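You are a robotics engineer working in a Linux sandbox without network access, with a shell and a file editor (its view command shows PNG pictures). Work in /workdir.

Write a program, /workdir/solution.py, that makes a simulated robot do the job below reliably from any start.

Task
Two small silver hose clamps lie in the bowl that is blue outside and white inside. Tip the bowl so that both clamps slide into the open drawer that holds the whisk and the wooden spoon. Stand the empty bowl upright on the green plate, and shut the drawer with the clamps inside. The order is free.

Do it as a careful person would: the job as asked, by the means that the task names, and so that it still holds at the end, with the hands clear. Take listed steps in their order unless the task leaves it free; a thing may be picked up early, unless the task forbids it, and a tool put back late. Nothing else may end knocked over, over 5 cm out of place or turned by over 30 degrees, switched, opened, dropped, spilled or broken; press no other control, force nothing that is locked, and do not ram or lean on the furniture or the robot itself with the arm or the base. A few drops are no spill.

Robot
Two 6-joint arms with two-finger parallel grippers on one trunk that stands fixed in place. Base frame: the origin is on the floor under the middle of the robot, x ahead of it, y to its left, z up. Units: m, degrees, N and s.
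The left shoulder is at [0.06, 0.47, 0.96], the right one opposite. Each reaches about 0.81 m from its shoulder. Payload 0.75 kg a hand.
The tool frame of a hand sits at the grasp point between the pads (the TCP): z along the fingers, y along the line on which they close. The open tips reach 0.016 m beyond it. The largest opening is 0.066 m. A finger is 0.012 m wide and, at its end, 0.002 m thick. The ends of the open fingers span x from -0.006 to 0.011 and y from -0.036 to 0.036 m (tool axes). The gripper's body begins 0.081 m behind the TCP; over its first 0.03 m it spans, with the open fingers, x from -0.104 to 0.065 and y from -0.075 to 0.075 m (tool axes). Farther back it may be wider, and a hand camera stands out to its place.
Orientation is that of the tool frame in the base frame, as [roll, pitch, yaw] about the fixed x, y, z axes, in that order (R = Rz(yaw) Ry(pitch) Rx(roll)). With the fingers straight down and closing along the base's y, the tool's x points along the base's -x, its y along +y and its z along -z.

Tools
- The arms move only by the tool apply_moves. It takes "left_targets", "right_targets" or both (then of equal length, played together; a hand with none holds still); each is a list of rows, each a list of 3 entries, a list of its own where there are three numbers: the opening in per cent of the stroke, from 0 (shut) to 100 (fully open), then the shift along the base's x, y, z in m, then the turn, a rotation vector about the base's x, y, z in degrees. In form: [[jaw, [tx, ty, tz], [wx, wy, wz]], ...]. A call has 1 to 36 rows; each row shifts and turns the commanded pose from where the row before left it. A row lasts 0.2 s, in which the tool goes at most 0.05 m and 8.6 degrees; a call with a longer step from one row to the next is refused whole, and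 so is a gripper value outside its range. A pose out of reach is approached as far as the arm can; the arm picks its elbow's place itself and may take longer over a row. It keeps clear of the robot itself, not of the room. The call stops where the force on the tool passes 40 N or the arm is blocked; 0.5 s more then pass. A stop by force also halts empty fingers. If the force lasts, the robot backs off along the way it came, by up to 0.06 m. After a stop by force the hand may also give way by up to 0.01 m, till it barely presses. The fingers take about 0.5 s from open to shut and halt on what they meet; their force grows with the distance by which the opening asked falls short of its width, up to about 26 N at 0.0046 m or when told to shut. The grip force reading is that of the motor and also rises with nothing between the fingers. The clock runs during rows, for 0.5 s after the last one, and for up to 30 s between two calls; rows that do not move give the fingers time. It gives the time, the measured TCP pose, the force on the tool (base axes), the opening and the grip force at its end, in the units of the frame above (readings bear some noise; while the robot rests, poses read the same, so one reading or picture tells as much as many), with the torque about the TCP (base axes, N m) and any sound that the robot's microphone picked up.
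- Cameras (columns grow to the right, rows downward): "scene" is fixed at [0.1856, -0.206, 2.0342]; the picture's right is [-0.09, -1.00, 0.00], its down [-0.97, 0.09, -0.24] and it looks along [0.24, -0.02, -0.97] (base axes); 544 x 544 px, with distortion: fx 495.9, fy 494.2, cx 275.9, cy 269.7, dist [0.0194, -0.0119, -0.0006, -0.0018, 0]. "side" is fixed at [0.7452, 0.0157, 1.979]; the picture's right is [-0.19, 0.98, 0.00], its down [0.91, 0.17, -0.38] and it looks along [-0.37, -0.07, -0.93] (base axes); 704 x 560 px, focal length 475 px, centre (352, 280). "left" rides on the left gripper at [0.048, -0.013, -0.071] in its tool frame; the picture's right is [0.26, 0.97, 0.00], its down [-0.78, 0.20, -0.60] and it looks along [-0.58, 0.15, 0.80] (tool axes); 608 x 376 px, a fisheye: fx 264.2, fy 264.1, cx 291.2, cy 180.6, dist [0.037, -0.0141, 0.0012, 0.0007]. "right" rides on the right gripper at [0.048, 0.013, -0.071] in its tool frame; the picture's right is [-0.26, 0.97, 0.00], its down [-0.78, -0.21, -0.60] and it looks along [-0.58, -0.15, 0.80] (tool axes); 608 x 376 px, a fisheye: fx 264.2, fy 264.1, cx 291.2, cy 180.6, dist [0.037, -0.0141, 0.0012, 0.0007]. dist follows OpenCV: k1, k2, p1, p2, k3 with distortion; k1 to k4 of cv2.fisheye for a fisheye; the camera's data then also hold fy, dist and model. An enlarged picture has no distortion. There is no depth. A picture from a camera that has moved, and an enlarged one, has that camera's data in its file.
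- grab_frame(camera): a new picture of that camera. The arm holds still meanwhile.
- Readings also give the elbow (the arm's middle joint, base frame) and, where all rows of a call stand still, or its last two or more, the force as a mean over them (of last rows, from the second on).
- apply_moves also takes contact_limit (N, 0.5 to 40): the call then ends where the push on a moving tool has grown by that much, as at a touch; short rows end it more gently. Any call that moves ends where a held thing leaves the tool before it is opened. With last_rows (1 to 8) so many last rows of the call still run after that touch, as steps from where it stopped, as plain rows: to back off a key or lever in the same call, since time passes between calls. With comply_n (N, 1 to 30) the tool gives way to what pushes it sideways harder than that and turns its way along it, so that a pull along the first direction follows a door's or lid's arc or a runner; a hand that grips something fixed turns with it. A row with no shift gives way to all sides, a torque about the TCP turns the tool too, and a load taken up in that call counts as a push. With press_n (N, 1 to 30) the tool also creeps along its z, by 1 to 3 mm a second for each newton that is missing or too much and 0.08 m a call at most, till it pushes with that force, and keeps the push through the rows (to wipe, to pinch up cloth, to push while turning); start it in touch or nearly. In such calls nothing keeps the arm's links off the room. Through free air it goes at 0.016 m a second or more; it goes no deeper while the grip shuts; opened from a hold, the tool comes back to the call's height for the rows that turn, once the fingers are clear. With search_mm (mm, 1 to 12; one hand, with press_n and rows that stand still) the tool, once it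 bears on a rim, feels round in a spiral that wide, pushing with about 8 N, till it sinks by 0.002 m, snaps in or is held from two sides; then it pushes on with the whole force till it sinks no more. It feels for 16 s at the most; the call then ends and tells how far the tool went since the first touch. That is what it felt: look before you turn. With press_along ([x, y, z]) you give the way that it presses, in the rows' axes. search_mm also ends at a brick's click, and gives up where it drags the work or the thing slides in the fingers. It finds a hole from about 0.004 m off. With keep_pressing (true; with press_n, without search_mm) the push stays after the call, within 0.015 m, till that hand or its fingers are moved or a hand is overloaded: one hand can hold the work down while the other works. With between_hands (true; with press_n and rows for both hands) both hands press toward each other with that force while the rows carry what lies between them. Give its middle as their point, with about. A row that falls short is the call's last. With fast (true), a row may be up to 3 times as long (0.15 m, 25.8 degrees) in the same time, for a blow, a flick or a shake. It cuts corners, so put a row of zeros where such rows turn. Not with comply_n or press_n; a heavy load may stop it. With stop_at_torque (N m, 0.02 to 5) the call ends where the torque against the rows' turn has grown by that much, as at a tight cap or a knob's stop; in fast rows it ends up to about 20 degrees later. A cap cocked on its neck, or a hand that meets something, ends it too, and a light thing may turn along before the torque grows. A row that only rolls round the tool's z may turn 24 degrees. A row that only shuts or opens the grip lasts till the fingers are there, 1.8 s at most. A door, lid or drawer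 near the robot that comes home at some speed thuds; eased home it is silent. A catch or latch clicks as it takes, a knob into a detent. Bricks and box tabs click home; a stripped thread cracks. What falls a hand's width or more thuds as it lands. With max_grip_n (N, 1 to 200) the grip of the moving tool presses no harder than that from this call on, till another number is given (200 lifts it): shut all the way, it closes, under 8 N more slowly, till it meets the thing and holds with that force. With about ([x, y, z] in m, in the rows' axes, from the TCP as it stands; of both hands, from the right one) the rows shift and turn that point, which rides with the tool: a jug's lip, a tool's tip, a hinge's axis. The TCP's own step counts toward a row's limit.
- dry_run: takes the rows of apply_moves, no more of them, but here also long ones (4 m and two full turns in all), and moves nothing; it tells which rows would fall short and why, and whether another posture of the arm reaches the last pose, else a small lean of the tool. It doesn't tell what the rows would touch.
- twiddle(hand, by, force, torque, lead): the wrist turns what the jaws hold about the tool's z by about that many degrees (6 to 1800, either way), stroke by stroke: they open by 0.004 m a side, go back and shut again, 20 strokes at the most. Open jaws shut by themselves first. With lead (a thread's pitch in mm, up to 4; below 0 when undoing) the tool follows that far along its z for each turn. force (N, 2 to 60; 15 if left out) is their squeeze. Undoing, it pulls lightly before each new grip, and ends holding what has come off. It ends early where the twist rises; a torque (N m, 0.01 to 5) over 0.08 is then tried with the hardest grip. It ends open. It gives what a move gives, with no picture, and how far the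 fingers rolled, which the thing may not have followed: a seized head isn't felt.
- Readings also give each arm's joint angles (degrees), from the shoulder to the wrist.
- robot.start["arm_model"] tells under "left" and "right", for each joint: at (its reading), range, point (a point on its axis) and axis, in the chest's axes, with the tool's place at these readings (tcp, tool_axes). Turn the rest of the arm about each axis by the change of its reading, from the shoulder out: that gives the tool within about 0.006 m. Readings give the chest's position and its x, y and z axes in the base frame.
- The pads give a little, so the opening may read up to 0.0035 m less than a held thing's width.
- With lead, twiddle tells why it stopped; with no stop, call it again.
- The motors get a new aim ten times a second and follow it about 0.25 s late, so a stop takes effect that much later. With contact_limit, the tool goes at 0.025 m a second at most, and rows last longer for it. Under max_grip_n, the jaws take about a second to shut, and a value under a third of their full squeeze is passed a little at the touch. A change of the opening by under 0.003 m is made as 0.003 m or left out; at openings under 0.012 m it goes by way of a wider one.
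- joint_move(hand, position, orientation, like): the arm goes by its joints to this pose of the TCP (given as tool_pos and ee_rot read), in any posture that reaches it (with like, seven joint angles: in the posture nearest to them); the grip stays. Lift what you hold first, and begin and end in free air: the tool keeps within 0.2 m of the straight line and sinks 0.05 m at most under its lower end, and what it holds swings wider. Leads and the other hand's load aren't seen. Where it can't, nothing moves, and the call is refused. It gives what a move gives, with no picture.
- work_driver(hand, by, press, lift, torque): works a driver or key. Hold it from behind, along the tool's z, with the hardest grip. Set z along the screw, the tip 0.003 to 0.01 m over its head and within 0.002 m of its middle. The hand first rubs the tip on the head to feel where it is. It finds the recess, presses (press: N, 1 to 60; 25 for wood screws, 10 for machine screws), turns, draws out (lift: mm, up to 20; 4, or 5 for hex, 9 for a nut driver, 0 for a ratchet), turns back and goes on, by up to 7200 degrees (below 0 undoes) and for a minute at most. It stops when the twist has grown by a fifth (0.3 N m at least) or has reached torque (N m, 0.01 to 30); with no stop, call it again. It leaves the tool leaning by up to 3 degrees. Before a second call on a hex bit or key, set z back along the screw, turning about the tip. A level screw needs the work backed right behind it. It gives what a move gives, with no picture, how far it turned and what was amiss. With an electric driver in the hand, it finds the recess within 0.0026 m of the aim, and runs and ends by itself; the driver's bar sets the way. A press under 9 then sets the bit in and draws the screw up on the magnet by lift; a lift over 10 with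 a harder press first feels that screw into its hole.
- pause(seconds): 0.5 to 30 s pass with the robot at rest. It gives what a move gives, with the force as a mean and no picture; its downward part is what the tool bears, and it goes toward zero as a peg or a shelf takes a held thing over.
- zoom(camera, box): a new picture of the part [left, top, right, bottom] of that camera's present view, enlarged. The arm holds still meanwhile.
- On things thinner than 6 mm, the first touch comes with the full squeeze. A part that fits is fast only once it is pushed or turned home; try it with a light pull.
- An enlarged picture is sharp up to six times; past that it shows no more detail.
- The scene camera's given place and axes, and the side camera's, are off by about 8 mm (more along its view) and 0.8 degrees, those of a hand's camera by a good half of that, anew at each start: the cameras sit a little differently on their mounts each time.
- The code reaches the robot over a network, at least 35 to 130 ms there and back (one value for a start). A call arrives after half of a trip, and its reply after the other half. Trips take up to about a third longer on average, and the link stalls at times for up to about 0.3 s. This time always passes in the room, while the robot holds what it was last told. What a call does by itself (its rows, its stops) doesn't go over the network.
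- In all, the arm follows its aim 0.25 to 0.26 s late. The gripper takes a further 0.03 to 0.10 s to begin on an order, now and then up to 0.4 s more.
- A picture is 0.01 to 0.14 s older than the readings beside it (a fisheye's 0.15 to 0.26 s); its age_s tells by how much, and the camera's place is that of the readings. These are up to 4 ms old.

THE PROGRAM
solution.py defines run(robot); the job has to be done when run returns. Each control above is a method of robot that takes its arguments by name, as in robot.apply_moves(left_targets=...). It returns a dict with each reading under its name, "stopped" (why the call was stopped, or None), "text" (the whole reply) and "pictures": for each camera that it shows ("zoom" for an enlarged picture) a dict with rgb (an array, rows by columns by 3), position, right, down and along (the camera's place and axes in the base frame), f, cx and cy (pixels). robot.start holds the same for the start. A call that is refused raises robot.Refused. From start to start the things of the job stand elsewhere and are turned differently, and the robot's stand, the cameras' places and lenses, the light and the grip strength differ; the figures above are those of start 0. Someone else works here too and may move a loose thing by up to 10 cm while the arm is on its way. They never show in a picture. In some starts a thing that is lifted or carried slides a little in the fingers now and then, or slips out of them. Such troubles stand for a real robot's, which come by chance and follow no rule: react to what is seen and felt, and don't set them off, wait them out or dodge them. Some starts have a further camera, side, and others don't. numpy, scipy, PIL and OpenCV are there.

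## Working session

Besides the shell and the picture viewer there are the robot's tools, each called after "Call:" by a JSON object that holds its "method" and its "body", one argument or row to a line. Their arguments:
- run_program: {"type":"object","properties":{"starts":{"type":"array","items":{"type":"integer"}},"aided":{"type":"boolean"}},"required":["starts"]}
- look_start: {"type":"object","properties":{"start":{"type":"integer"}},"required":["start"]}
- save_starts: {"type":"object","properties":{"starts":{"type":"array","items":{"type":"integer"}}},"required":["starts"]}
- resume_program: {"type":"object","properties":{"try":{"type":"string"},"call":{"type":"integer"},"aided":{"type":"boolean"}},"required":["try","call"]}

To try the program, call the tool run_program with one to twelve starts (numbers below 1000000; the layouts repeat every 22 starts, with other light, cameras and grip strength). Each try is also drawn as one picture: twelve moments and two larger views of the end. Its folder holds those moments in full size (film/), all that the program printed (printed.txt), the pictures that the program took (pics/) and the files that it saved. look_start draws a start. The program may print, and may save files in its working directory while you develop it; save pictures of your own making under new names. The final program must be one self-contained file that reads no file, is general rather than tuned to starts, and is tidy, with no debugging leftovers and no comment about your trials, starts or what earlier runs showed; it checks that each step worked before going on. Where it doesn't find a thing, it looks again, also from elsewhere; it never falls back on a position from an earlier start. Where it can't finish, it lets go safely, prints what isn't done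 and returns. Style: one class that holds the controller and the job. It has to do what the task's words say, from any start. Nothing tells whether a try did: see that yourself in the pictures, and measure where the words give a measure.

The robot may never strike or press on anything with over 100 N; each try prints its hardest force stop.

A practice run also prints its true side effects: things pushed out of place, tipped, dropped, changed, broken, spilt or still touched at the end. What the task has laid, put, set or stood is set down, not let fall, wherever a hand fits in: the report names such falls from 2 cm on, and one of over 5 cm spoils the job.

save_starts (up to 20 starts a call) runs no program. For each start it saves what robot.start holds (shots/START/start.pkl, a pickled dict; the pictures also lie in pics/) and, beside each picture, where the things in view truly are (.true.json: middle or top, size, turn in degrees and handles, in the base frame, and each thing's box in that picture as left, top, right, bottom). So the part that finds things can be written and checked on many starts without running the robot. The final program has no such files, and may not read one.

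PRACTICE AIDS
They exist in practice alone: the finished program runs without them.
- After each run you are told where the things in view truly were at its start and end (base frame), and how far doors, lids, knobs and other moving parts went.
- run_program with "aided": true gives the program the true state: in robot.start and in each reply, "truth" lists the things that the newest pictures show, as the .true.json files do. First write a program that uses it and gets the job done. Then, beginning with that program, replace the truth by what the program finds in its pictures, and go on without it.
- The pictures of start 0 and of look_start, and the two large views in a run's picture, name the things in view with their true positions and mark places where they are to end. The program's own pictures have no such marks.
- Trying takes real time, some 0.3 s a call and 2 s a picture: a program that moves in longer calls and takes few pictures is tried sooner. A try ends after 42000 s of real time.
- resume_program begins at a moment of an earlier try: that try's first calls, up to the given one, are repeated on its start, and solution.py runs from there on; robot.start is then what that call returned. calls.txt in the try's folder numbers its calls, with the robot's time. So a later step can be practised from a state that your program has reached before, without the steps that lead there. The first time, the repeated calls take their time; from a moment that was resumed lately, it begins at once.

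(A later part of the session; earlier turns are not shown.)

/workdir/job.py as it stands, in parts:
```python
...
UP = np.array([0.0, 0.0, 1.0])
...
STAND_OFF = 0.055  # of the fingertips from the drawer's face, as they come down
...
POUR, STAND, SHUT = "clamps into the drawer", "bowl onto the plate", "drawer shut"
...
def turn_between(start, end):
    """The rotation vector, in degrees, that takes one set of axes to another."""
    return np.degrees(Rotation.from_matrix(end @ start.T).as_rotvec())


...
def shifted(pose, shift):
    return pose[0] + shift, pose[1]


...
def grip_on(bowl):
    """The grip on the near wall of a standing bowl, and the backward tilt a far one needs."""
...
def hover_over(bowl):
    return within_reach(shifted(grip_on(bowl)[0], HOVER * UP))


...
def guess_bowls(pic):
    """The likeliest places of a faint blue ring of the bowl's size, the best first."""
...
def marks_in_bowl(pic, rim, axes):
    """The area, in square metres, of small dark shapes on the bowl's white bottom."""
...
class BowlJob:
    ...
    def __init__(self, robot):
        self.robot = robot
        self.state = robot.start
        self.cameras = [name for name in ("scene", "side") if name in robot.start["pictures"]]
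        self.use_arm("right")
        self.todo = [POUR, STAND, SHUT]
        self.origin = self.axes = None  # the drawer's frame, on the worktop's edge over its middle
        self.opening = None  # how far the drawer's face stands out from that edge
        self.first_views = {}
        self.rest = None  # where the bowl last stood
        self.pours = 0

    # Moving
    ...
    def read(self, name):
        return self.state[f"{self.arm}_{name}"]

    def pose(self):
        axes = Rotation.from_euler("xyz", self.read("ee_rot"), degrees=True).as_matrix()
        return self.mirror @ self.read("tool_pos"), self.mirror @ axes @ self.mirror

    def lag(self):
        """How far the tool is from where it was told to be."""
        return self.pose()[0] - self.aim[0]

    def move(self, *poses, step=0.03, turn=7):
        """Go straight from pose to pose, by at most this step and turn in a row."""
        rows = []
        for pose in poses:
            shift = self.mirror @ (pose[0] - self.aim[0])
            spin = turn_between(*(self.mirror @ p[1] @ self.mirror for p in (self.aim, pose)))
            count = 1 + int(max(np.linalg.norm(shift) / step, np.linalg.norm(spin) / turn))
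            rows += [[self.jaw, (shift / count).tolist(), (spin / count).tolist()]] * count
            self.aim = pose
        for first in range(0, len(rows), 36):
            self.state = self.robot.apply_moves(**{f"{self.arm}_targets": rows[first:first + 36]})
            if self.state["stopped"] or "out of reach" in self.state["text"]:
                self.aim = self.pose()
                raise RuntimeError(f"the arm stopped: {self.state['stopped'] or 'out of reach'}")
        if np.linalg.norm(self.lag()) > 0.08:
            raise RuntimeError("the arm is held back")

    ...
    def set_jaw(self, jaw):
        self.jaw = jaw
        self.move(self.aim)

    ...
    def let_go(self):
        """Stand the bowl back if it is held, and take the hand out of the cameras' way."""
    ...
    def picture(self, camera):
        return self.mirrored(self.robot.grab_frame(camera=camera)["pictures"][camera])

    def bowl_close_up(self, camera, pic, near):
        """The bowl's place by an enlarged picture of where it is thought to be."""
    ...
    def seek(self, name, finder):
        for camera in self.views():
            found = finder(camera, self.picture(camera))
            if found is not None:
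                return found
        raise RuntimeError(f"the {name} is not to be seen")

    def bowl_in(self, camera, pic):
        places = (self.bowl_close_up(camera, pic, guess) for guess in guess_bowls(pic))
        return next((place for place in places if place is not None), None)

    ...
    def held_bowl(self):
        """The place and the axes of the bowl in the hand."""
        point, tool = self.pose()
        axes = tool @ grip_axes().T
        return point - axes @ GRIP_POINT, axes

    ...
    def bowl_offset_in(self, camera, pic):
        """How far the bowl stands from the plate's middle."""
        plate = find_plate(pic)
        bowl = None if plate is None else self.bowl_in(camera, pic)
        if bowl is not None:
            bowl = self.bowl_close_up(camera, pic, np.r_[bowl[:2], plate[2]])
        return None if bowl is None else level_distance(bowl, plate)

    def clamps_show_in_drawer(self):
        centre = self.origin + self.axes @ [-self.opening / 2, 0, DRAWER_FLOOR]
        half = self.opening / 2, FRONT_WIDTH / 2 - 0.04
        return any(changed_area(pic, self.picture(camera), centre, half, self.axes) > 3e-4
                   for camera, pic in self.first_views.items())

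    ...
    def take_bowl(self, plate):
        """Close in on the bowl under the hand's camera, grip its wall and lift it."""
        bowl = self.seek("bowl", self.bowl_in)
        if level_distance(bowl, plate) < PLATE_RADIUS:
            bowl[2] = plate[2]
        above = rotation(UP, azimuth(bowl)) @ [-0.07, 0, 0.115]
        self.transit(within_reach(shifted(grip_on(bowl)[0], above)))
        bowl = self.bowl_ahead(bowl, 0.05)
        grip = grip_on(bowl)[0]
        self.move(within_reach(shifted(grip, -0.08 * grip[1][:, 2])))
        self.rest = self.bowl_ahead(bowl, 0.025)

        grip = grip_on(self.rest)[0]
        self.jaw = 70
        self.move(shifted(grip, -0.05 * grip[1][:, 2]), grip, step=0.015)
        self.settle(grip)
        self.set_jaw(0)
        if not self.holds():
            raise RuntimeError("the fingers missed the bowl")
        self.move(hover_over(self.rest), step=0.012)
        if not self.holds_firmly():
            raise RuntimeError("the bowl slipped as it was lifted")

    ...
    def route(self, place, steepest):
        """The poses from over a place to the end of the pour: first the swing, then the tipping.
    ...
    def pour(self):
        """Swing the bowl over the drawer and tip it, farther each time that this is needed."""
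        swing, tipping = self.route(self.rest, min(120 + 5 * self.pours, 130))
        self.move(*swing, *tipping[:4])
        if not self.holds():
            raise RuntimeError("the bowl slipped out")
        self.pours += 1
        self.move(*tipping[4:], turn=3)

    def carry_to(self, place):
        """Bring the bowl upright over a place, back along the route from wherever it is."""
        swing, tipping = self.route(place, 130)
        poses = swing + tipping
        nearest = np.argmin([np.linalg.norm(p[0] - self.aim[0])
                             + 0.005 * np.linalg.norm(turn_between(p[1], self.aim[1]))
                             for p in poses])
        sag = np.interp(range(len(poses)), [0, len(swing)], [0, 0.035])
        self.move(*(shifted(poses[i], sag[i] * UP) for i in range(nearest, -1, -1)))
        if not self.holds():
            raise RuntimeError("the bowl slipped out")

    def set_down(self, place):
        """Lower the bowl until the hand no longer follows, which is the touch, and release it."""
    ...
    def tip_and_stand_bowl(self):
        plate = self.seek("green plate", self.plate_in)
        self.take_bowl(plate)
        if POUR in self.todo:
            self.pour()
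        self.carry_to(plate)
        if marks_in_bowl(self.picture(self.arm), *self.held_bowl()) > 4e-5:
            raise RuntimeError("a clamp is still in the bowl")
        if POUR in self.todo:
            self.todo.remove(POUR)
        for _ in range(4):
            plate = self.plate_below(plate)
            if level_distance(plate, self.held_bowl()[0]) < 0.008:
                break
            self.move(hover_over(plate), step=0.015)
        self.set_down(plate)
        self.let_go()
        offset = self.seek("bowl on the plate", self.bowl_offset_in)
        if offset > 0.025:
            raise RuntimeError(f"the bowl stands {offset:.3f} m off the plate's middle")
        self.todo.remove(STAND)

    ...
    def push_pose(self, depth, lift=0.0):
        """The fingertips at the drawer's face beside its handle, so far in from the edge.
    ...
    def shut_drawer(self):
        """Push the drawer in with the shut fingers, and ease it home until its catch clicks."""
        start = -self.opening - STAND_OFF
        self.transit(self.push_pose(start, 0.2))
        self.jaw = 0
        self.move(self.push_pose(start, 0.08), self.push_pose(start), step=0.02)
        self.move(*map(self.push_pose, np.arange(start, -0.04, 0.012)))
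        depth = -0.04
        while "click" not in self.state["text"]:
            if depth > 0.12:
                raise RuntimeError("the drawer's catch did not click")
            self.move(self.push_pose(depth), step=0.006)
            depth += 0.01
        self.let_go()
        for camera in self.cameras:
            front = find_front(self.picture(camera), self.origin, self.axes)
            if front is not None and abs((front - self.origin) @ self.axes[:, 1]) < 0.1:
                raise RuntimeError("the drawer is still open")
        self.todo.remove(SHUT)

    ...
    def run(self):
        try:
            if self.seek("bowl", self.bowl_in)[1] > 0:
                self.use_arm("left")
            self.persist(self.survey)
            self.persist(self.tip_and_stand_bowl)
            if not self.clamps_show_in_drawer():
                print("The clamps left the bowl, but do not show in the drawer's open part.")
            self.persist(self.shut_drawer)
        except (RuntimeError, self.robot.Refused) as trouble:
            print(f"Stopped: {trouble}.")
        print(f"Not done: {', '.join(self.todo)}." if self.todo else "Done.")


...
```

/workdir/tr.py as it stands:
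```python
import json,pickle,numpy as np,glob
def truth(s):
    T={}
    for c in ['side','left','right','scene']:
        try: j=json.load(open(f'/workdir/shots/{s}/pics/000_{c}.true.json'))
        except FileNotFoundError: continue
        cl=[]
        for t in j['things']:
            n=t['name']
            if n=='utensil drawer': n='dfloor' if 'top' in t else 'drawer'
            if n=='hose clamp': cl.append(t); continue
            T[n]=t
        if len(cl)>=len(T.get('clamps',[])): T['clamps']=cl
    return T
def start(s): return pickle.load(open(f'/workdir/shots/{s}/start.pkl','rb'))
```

```bash
cd /workdir && python3 - <<'E'
s=open('job.py').read()
def rep(a,b):
    global s
    assert s.count(a)==1,(s.count(a),a)
    s=s.replace(a,b)
rep("        self.jaw = 70\n","        self.jaw = 80\n")
rep("min(120 + 5 * self.pours, 130)","135 if self.poured else 125")
rep('tip it, farther each time that this is needed.','tip it, farther if it has been tipped before.')
rep("        self.pours += 1\n","        self.poured = True\n")
rep("        self.pours = 0\n","        self.poured = self.clicked = False\n")
rep("self.route(place, 130)","self.route(place, 135)")
rep("        self.todo = [POUR, STAND, SHUT]\n","        self.todo = [POUR, STAND, SHUT]\n")
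rep('''        for pose in poses:
            shift = self.mirror @ (pose[0] - self.aim[0])
            spin = turn_between(*(self.mirror @ p[1] @ self.mirror for p in (self.aim, pose)))
''','''        for start, end in zip((self.aim, *poses), poses):
            shift = self.mirror @ (end[0] - start[0])
            spin = turn_between(*(self.mirror @ pose[1] @ self.mirror for pose in (start, end)))
''')
rep('''* count
            self.aim = pose
''','''* count
''')
rep('''            if self.state["stopped"] or''','''            self.clicked |= "click" in self.state["text"]
            if self.state["stopped"] or''')
rep('''        if np.linalg.norm(self.lag()) > 0.08:''','''        self.aim = poses[-1]
        if np.linalg.norm(self.lag()) > 0.08:''')
rep('''        bowl = None if plate is None else self.bowl_in(camera, pic)
        if bowl is not None:
            bowl = self.bowl_close_up(camera, pic, np.r_[bowl[:2], plate[2]])
''','''        bowl = None if plate is None else self.bowl_in(camera, pic, plate)
''')
rep('''    def bowl_in(self, camera, pic):
        places = (self.bowl_close_up(camera, pic, guess) for guess in guess_bowls(pic))
''','''    def bowl_in(self, camera, pic, *hints):
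        places = (self.bowl_close_up(camera, pic, near) for near in (*hints, *guess_bowls(pic)))
''')
rep('''    def clamps_show_in_drawer(self):''','''    def clamps_show_in_bowl(self):
        return marks_in_bowl(self.picture(self.arm), *self.held_bowl()) > 4e-5

    def clamps_show_in_drawer(self):''')
rep('''        if POUR in self.todo:
            self.pour()
        self.carry_to(plate)
        if marks_in_bowl(self.picture(self.arm), *self.held_bowl()) > 4e-5:
            raise RuntimeError("a clamp is still in the bowl")
        if POUR in self.todo:
            self.todo.remove(POUR)
''','''        if not self.poured or self.clamps_show_in_bowl():
            self.pour()
        self.carry_to(plate)
        if self.clamps_show_in_bowl():
            raise RuntimeError("a clamp is still in the bowl")
''')
rep('''        depth = -0.04
        while "click" not in self.state["text"]:
            if depth > 0.12:
                raise RuntimeError("the drawer's catch did not click")
            self.move(self.push_pose(depth), step=0.006)
            depth += 0.01
        self.let_go()
''','''        for depth in np.arange(-0.04, 0.12, 0.01):
            if self.clicked or self.lag() @ inward < -0.045:
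                break
            self.move(self.push_pose(depth), step=0.006)
        if not self.clicked and (self.pose()[0] - self.origin) @ inward < -0.035:
            raise RuntimeError("the drawer sticks")
        self.let_go()
''')
rep('''        start = -self.opening - STAND_OFF
''','''        start, inward = -self.opening - STAND_OFF, self.axes[:, 0]
''')
rep('''        self.jaw = 0
        self.move(self.push_pose(start, 0.08)''','''        self.jaw, self.clicked = 0, False
        self.move(self.push_pose(start, 0.08)''')
rep('''            if not self.clamps_show_in_drawer():
                print("The clamps left the bowl, but do not show in the drawer's open part.")
''','''            if self.clamps_show_in_drawer():
                self.todo.remove(POUR)
            else:
                print("The bowl is empty, but the clamps do not show in the drawer's open part.")
''')
rep('f"Not done: {','f"Not done, or not confirmed: {')
open('job.py','w').write(s)
E
cat > inject.py <<'E'

# ---- fault injection, development only
_run = run
def key(robot):
    t = [t for t in robot.start['truth'] if t['name'] == 'side plate']
    return round(t[0]['centre'][0], 3), round(t[0]['centre'][1], 3)
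def run(robot):
    mode = MODES[key(robot)]; print('mode', mode)
    B = BowlJob; saved = dict(B.__dict__)
    def patch(name):
        def d(f):
            old = getattr(B, name); setattr(B, name, lambda s, *a, **k: f(s, old, *a, **k))
        return d
    n = [0]
    def once():
        n[0] += 1; return n[0] == 1
    if isinstance(mode, tuple):      # first stand the bowl somewhere else
        @patch('survey')
        def _(s, old):
            old(s); s.take_bowl(s.seek('p', s.plate_in)); to = s.rest + [*mode, 0]
            s.move(hover_over(to), step=.015); s.set_down(to); s.let_go()
            print('stood at', to, 'grip tilt', grip_on(to)[1], [(t['centre'], t['tilt']) for t in s.state['truth'] if t['name'] == 'cereal bowl'])
    if mode == 'drop':               # the fingers open for a moment during the lift
        @patch('move')
        def _(s, old, *p, **k):
            if k.get('step') == .012 and once():
                old(s, shifted(s.aim, .06 * UP), step=.012); s.set_jaw(60); s.jaw = 0
            old(s, *p, **k)
    if mode == 'stale':              # first sightings are 9 cm off, as if the things had been moved since
        @patch('seek')
        def _(s, old, name, f):
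            r = old(s, name, f)
            if s.origin is not None and name == 'bowl' and once(): return r + [.02, .088, 0]
            if name == 'green plate': return r + [-.06, -.07, 0]
            return r
    if mode == 'offplate':           # stood 3.5 cm off the first time
        @patch('set_down')
        def _(s, old, p): old(s, p + ([.025, .025, 0] if once() else [0, 0, 0]))
    if mode == 'shy':                # the first pour is too shallow
        @patch('route')
        def _(s, old, p, t): return old(s, p, 70 if t == 125 else t)
    if mode == 'stop':               # a stop in the middle of the swing
        @patch('pour')
        def _(s, old):
            if once():
                s.move(*s.route(s.rest, 125)[0][:22]); raise RuntimeError('injected stop')
            old(s)
    if mode == 'deaf':               # the click is not heard
        @patch('move')
        def _(s, old, *p, **k): old(s, *p, **k); s.clicked = False
    if mode == 'blind':              # the fixed cameras find nothing in a search
        @patch('views')
        def _(s, old): return (c for c in old(s) if c == s.arm)
    try: _run(robot)
    finally:
        for k, v in saved.items():
            if callable(v): setattr(B, k, v)
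E
cat > mk.py <<'E'
import sys
from tr import truth
m=eval(sys.argv[1])
M={tuple(round(x,3) for x in truth(s%22)['side plate']['centre'][:2]):v for s,v in m.items()}
open('solution.py','w').write(open('job.py').read()+open('dev.py').read()+open('inject.py').read()+f'MODES={M}\n')
E
python3 mk.py "{22:(0.03,0.095),31:(0.05,0.06),23:'drop',24:'stale',25:'offplate',26:'shy',27:'stop',28:'deaf',29:'blind'}"; tail -1 solution.py
```

```text
MODES={(0.455, -0.54): (0.03, 0.095), (0.513, -0.499): (0.05, 0.06), (0.506, -0.479): 'drop', (0.518, -0.493): 'stale', (0.415, -0.549): 'offplate', (0.491, -0.531): 'shy', (0.464, -0.543): 'stop', (0.456, -0.572): 'deaf', (0.478, -0.435): 'blind'}
```

Call:
{"method": "run_program", "body": {
  "starts": [22,31,23,24,25,26,27,28,29],
  "aided": true
}}

```text
start 22: the program ran to its end; ended at 134 s after 77 calls; force stops 0; side effects: none; picture: runs/013_start22/film.png
truly, at the start (base frame, m): cereal bowl middle [0.658, -0.304, 0.948], turned -135.0 degrees; utensil drawer top [0.55, -0.086, 0.701], turned -135.0 degrees; hose clamp middle [0.655, -0.306, 0.928], turned -135.0 degrees; hose clamp middle [0.648, -0.314, 0.928], turned -135.0 degrees; side plate middle [0.455, -0.54, 0.924], turned -21.0 degrees; utensil drawer middle [0.521, -0.057, 0.727], slid to 0.38 (shut 0.0, open 0.42)
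truly, at the end (base frame, m): cereal bowl middle [0.457, -0.539, 0.954], turned -162.0 degrees; side plate middle [0.455, -0.54, 0.924], turned -21.0 degrees; utensil drawer middle [0.789, -0.326, 0.727], slid to 0.0 (shut 0.0, open 0.42); mug middle [0.442, -0.838, 0.961], turned -165.0 degrees; teacup middle [0.396, -0.997, 0.945], turned 5.0 degrees
truly, parts that move: utensil drawer slides from 0 (shut) to 420 (open) mm: 380 at the start, 0 to 380 on the way, 0 at the end; towel drawer slides from 0 (shut) to 420 (open) mm: 0 at the start, 0 to 0 on the way, 0 at the end
mode (0.03, 0.095)
stood at [ 0.689 -0.203  0.982] grip tilt -6 [([0.688, -0.208, 0.948], 0)]
Done.
t 133.2 maxF 27

start 31: the program crashed; ended at 0 s after 0 calls; force stops 0; side effects: none; picture: runs/013_start31/film.png
truly, at the start (base frame, m): cereal bowl middle [0.693, -0.339, 0.948], turned -135.0 degrees; utensil drawer top [0.586, -0.122, 0.701], turned -135.0 degrees; hose clamp middle [0.691, -0.342, 0.928], turned -135.0 degrees; hose clamp middle [0.683, -0.349, 0.928], turned -135.0 degrees; side plate middle [0.513, -0.498, 0.924], turned -137.0 degrees; utensil drawer middle [0.556, -0.092, 0.727], slid to 0.38 (shut 0.0, open 0.42)
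truly, at the end (base frame, m): cereal bowl middle [0.693, -0.339, 0.948], turned -135.0 degrees; utensil drawer top [0.586, -0.122, 0.701], turned -135.0 degrees; hose clamp middle [0.691, -0.342, 0.928], turned -135.0 degrees; hose clamp middle [0.683, -0.349, 0.928], turned -135.0 degrees; side plate middle [0.513, -0.498, 0.924], turned -137.0 degrees; utensil drawer middle [0.556, -0.092, 0.727], slid to 0.38 (shut 0.0, open 0.42)
truly, parts that move: utensil drawer slides from 0 (shut) to 420 (open) mm: 380 at the start, 380 to 380 on the way, 380 at the end
Traceback (most recent call last):
  File "solution.py", line 713, in run
    mode = MODES[key(robot)]; print('mode', mode)
           ~~~~~^^^^^^^^^^^^
KeyError: (0.513, -0.498)

start 23: the program ran to its end; ended at 132 s after 74 calls; force stops 0; side effects: none; picture: runs/013_start23/film.png
truly, at the start (base frame, m): cereal bowl middle [0.658, -0.304, 0.948], turned -135.0 degrees; utensil drawer top [0.55, -0.086, 0.701], turned -135.0 degrees; hose clamp middle [0.656, -0.306, 0.928], turned -135.0 degrees; hose clamp middle [0.648, -0.314, 0.928], turned -135.0 degrees; side plate middle [0.506, -0.479, 0.924], turned 19.0 degrees; utensil drawer middle [0.521, -0.057, 0.727], slid to 0.38 (shut 0.0, open 0.42); bottle brush middle [0.446, -0.177, 0.733], turned -45.0 degrees
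truly, at the end (base frame, m): cereal bowl middle [0.505, -0.481, 0.954], turned -151.0 degrees; side plate middle [0.506, -0.479, 0.924], turned 19.0 degrees; utensil drawer middle [0.789, -0.325, 0.727], slid to 0.0 (shut 0.0, open 0.42); mug middle [0.442, -0.838, 0.961], turned -165.0 degrees; teacup middle [0.396, -0.997, 0.945], turned 5.0 degrees; towel drawer middle [0.316, -0.797, 0.725], slid to 0.0 (shut 0.0, open 0.42)
truly, parts that move: utensil drawer slides from 0 (shut) to 420 (open) mm: 380 at the start, 0 to 380 on the way, 0 at the end; towel drawer slides from 0 (shut) to 420 (open) mm: 0 at the start, 0 to 0 on the way, 0 at the end
mode drop
Trouble: the bowl slipped as it was lifted.
Done.
t 132.2 maxF 21

start 24: the program ran to its end; ended at 114 s after 60 calls; force stops 0; side effects: none; picture: runs/013_start24/film.png
truly, at the start (base frame, m): cereal bowl middle [0.658, -0.304, 0.948], turned -135.0 degrees; utensil drawer top [0.55, -0.086, 0.701], turned -135.0 degrees; hose clamp middle [0.655, -0.306, 0.928], turned -135.0 degrees; hose clamp middle [0.648, -0.314, 0.928], turned -135.0 degrees; side plate middle [0.518, -0.493, 0.924], turned 62.0 degrees; utensil drawer middle [0.521, -0.057, 0.727], slid to 0.38 (shut 0.0, open 0.42); bottle brush middle [0.445, -0.177, 0.733], turned -45.0 degrees
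truly, at the end (base frame, m): cereal bowl middle [0.519, -0.495, 0.954], turned -156.0 degrees; side plate middle [0.518, -0.493, 0.924], turned 62.0 degrees; utensil drawer middle [0.789, -0.326, 0.727], slid to 0.0 (shut 0.0, open 0.42); mug middle [0.442, -0.838, 0.961], turned -165.0 degrees; teacup middle [0.396, -0.997, 0.945], turned 5.0 degrees; towel drawer middle [0.316, -0.797, 0.725], slid to 0.0 (shut 0.0, open 0.42)
truly, parts that move: utensil drawer slides from 0 (shut) to 420 (open) mm: 380 at the start, 0 to 380 on the way, 0 at the end; towel drawer slides from 0 (shut) to 420 (open) mm: 0 at the start, 0 to 0 on the way, 0 at the end
mode stale
Trouble: the bowl is no longer where it was seen.
Done.
t 114.0 maxF 24

start 25: the program ran to its end; ended at 145 s after 87 calls; force stops 0; side effects: none; picture: runs/013_start25/film.png
truly, at the start (base frame, m): cereal bowl middle [0.658, -0.304, 0.948], turned -135.0 degrees; utensil drawer top [0.55, -0.086, 0.701], turned -135.0 degrees; hose clamp middle [0.655, -0.306, 0.928], turned -135.0 degrees; hose clamp middle [0.648, -0.314, 0.928], turned -135.0 degrees; side plate middle [0.415, -0.549, 0.924], turned -160.0 degrees; utensil drawer middle [0.521, -0.057, 0.727], slid to 0.38 (shut 0.0, open 0.42); bottle brush middle [0.445, -0.177, 0.733], turned -45.0 degrees
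truly, at the end (base frame, m): cereal bowl middle [0.415, -0.546, 0.954], turned -160.0 degrees; side plate middle [0.414, -0.548, 0.924], turned -163.0 degrees; utensil drawer middle [0.789, -0.326, 0.727], slid to 0.0 (shut 0.0, open 0.42); mug middle [0.442, -0.838, 0.961], turned -165.0 degrees; teacup middle [0.396, -0.997, 0.945], turned 5.0 degrees
truly, parts that move: utensil drawer slides from 0 (shut) to 420 (open) mm: 380 at the start, 0 to 380 on the way, 0 at the end; towel drawer slides from 0 (shut) to 420 (open) mm: 0 at the start, 0 to 0 on the way, 0 at the end
mode offplate
Trouble: the bowl stands 0.037 m off the plate's middle.
Done.
t 145.1 maxF 21

start 26: the program crashed; ended at 0 s after 0 calls; force stops 0; side effects: none; picture: runs/013_start26/film.png
truly, at the start (base frame, m): cereal bowl middle [0.658, -0.304, 0.948], turned -135.0 degrees; utensil drawer top [0.55, -0.086, 0.701], turned -135.0 degrees; hose clamp middle [0.656, -0.306, 0.928], turned -135.0 degrees; hose clamp middle [0.648, -0.314, 0.928], turned -135.0 degrees; side plate middle [0.492, -0.531, 0.924], turned 133.0 degrees; utensil drawer middle [0.521, -0.057, 0.727], slid to 0.38 (shut 0.0, open 0.42)
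truly, at the end (base frame, m): cereal bowl middle [0.658, -0.304, 0.948], turned -135.0 degrees; utensil drawer top [0.55, -0.086, 0.701], turned -135.0 degrees; hose clamp middle [0.656, -0.306, 0.928], turned -135.0 degrees; hose clamp middle [0.648, -0.314, 0.928], turned -135.0 degrees; side plate middle [0.492, -0.531, 0.924], turned 133.0 degrees; utensil drawer middle [0.521, -0.057, 0.727], slid to 0.38 (shut 0.0, open 0.42)
truly, parts that move: utensil drawer slides from 0 (shut) to 420 (open) mm: 380 at the start, 380 to 380 on the way, 380 at the end
Traceback (most recent call last):
  File "solution.py", line 713, in run
    mode = MODES[key(robot)]; print('mode', mode)
           ~~~~~^^^^^^^^^^^^
KeyError: (0.492, -0.531)

start 27: the program ran to its end; ended at 135 s after 72 calls; force stops 0; side effects: none; picture: runs/013_start27/film.png
truly, at the start (base frame, m): cereal bowl middle [0.658, -0.304, 0.948], turned -135.0 degrees; utensil drawer top [0.55, -0.086, 0.701], turned -135.0 degrees; hose clamp middle [0.655, -0.306, 0.928], turned -135.0 degrees; hose clamp middle [0.648, -0.314, 0.928], turned -135.0 degrees; side plate middle [0.464, -0.543, 0.924], turned -147.0 degrees; utensil drawer middle [0.521, -0.057, 0.727], slid to 0.38 (shut 0.0, open 0.42)
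truly, at the end (base frame, m): cereal bowl middle [0.467, -0.542, 0.954], turned -159.0 degrees; side plate middle [0.464, -0.543, 0.924], turned -147.0 degrees; utensil drawer middle [0.789, -0.326, 0.727], slid to 0.0 (shut 0.0, open 0.42); mug middle [0.442, -0.838, 0.961], turned -165.0 degrees; teacup middle [0.396, -0.997, 0.945], turned 5.0 degrees; towel drawer middle [0.316, -0.797, 0.725], slid to 0.0 (shut 0.0, open 0.42)
truly, parts that move: utensil drawer slides from 0 (shut) to 420 (open) mm: 380 at the start, 0 to 380 on the way, 0 at the end; towel drawer slides from 0 (shut) to 420 (open) mm: 0 at the start, 0 to 0 on the way, 0 at the end
mode stop
Trouble: injected stop.
Done.
t 135.1 maxF 22

start 28: the program ran to its end; ended at 300 s after 162 calls; force stops 6, the hardest at 40 N; side effects: none; picture: runs/013_start28/film.png
truly, at the start (base frame, m): cereal bowl middle [0.658, -0.375, 0.948], turned -135.0 degrees; utensil drawer top [0.55, -0.157, 0.701], turned -135.0 degrees; hose clamp middle [0.655, -0.377, 0.928], turned -135.0 degrees; hose clamp middle [0.648, -0.384, 0.928], turned -135.0 degrees; side plate middle [0.456, -0.572, 0.924], turned -154.0 degrees; utensil drawer middle [0.521, -0.128, 0.727], slid to 0.38 (shut 0.0, open 0.42)
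truly, at the end (base frame, m): cereal bowl middle [0.453, -0.577, 0.954], turned -164.0 degrees; hose clamp middle [0.698, -0.413, 0.711], turned 54.0 degrees; hose clamp middle [0.704, -0.404, 0.714], turned 54.0 degrees; side plate middle [0.456, -0.572, 0.924], turned -154.0 degrees; utensil drawer middle [0.789, -0.396, 0.727], slid to 0.0 (shut 0.0, open 0.42); mug middle [0.442, -0.909, 0.961], turned -165.0 degrees
truly, parts that move: utensil drawer slides from 0 (shut) to 420 (open) mm: 380 at the start, 0 to 380 on the way, 0 at the end; towel drawer slides from 0 (shut) to 420 (open) mm: 0 at the start, 0 to 0 on the way, 0 at the end; supply cupboard door turns from 0 (shut) to 105 (open) degrees: 0 at the start, 0 to 0 on the way, 0 at the end
mode deaf
Trouble: the arm stopped: stopped in row 2 (right hand): the force on the tool passed its limit at 40 N (the readings are from after the stop); the commanded pose is now the measured one.
Trouble: the arm stopped: stopped in row 2 (right hand): the force on the tool passed its limit at 40 N (the readings are from after the stop); the commanded pose is now the measured one.
Trouble: the arm stopped: stopped in row 2 (right hand): the force on the tool passed its limit at 40 N (the readings are from after the stop); the commanded pose is now the measured one.
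Trouble: the arm stopped: stopped in row 2 (right hand): the force on the tool passed its limit at 40 N (the readings are from after the stop); the commanded pose is now the measured one.
Trouble: the arm stopped: stopped in row 2 (right hand): the force on the tool passed its limit at 40 N (the readings are from after the stop); the commanded pose is now the measured one.
Trouble: the arm stopped: stopped in row 2 (right hand): the force on the tool passed its limit at 40 N (the readings are from after the stop); the commanded pose is now the measured one.
Stopped: no success in 6 attempts.
Not done, or not confirmed: drawer shut.
t 299.5 maxF 39

start 29: the program crashed; ended at 0 s after 0 calls; force stops 0; side effects: none; picture: runs/013_start29/film.png
truly, at the start (base frame, m): cereal bowl middle [0.658, -0.304, 0.948], turned -135.0 degrees; utensil drawer top [0.55, -0.086, 0.701], turned -135.0 degrees; hose clamp middle [0.655, -0.306, 0.928], turned -135.0 degrees; hose clamp middle [0.648, -0.314, 0.928], turned -135.0 degrees; side plate middle [0.478, -0.436, 0.924], turned -141.0 degrees; utensil drawer middle [0.521, -0.057, 0.727], slid to 0.38 (shut 0.0, open 0.42)
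truly, at the end (base frame, m): cereal bowl middle [0.658, -0.304, 0.948], turned -135.0 degrees; utensil drawer top [0.55, -0.086, 0.701], turned -135.0 degrees; hose clamp middle [0.655, -0.306, 0.928], turned -135.0 degrees; hose clamp middle [0.648, -0.314, 0.928], turned -135.0 degrees; side plate middle [0.478, -0.436, 0.924], turned -141.0 degrees; utensil drawer middle [0.521, -0.057, 0.727], slid to 0.38 (shut 0.0, open 0.42)
truly, parts that move: utensil drawer slides from 0 (shut) to 420 (open) mm: 380 at the start, 380 to 380 on the way, 380 at the end
Traceback (most recent call last):
  File "solution.py", line 713, in run
    mode = MODES[key(robot)]; print('mode', mode)
           ~~~~~^^^^^^^^^^^^
KeyError: (0.478, -0.436)
```

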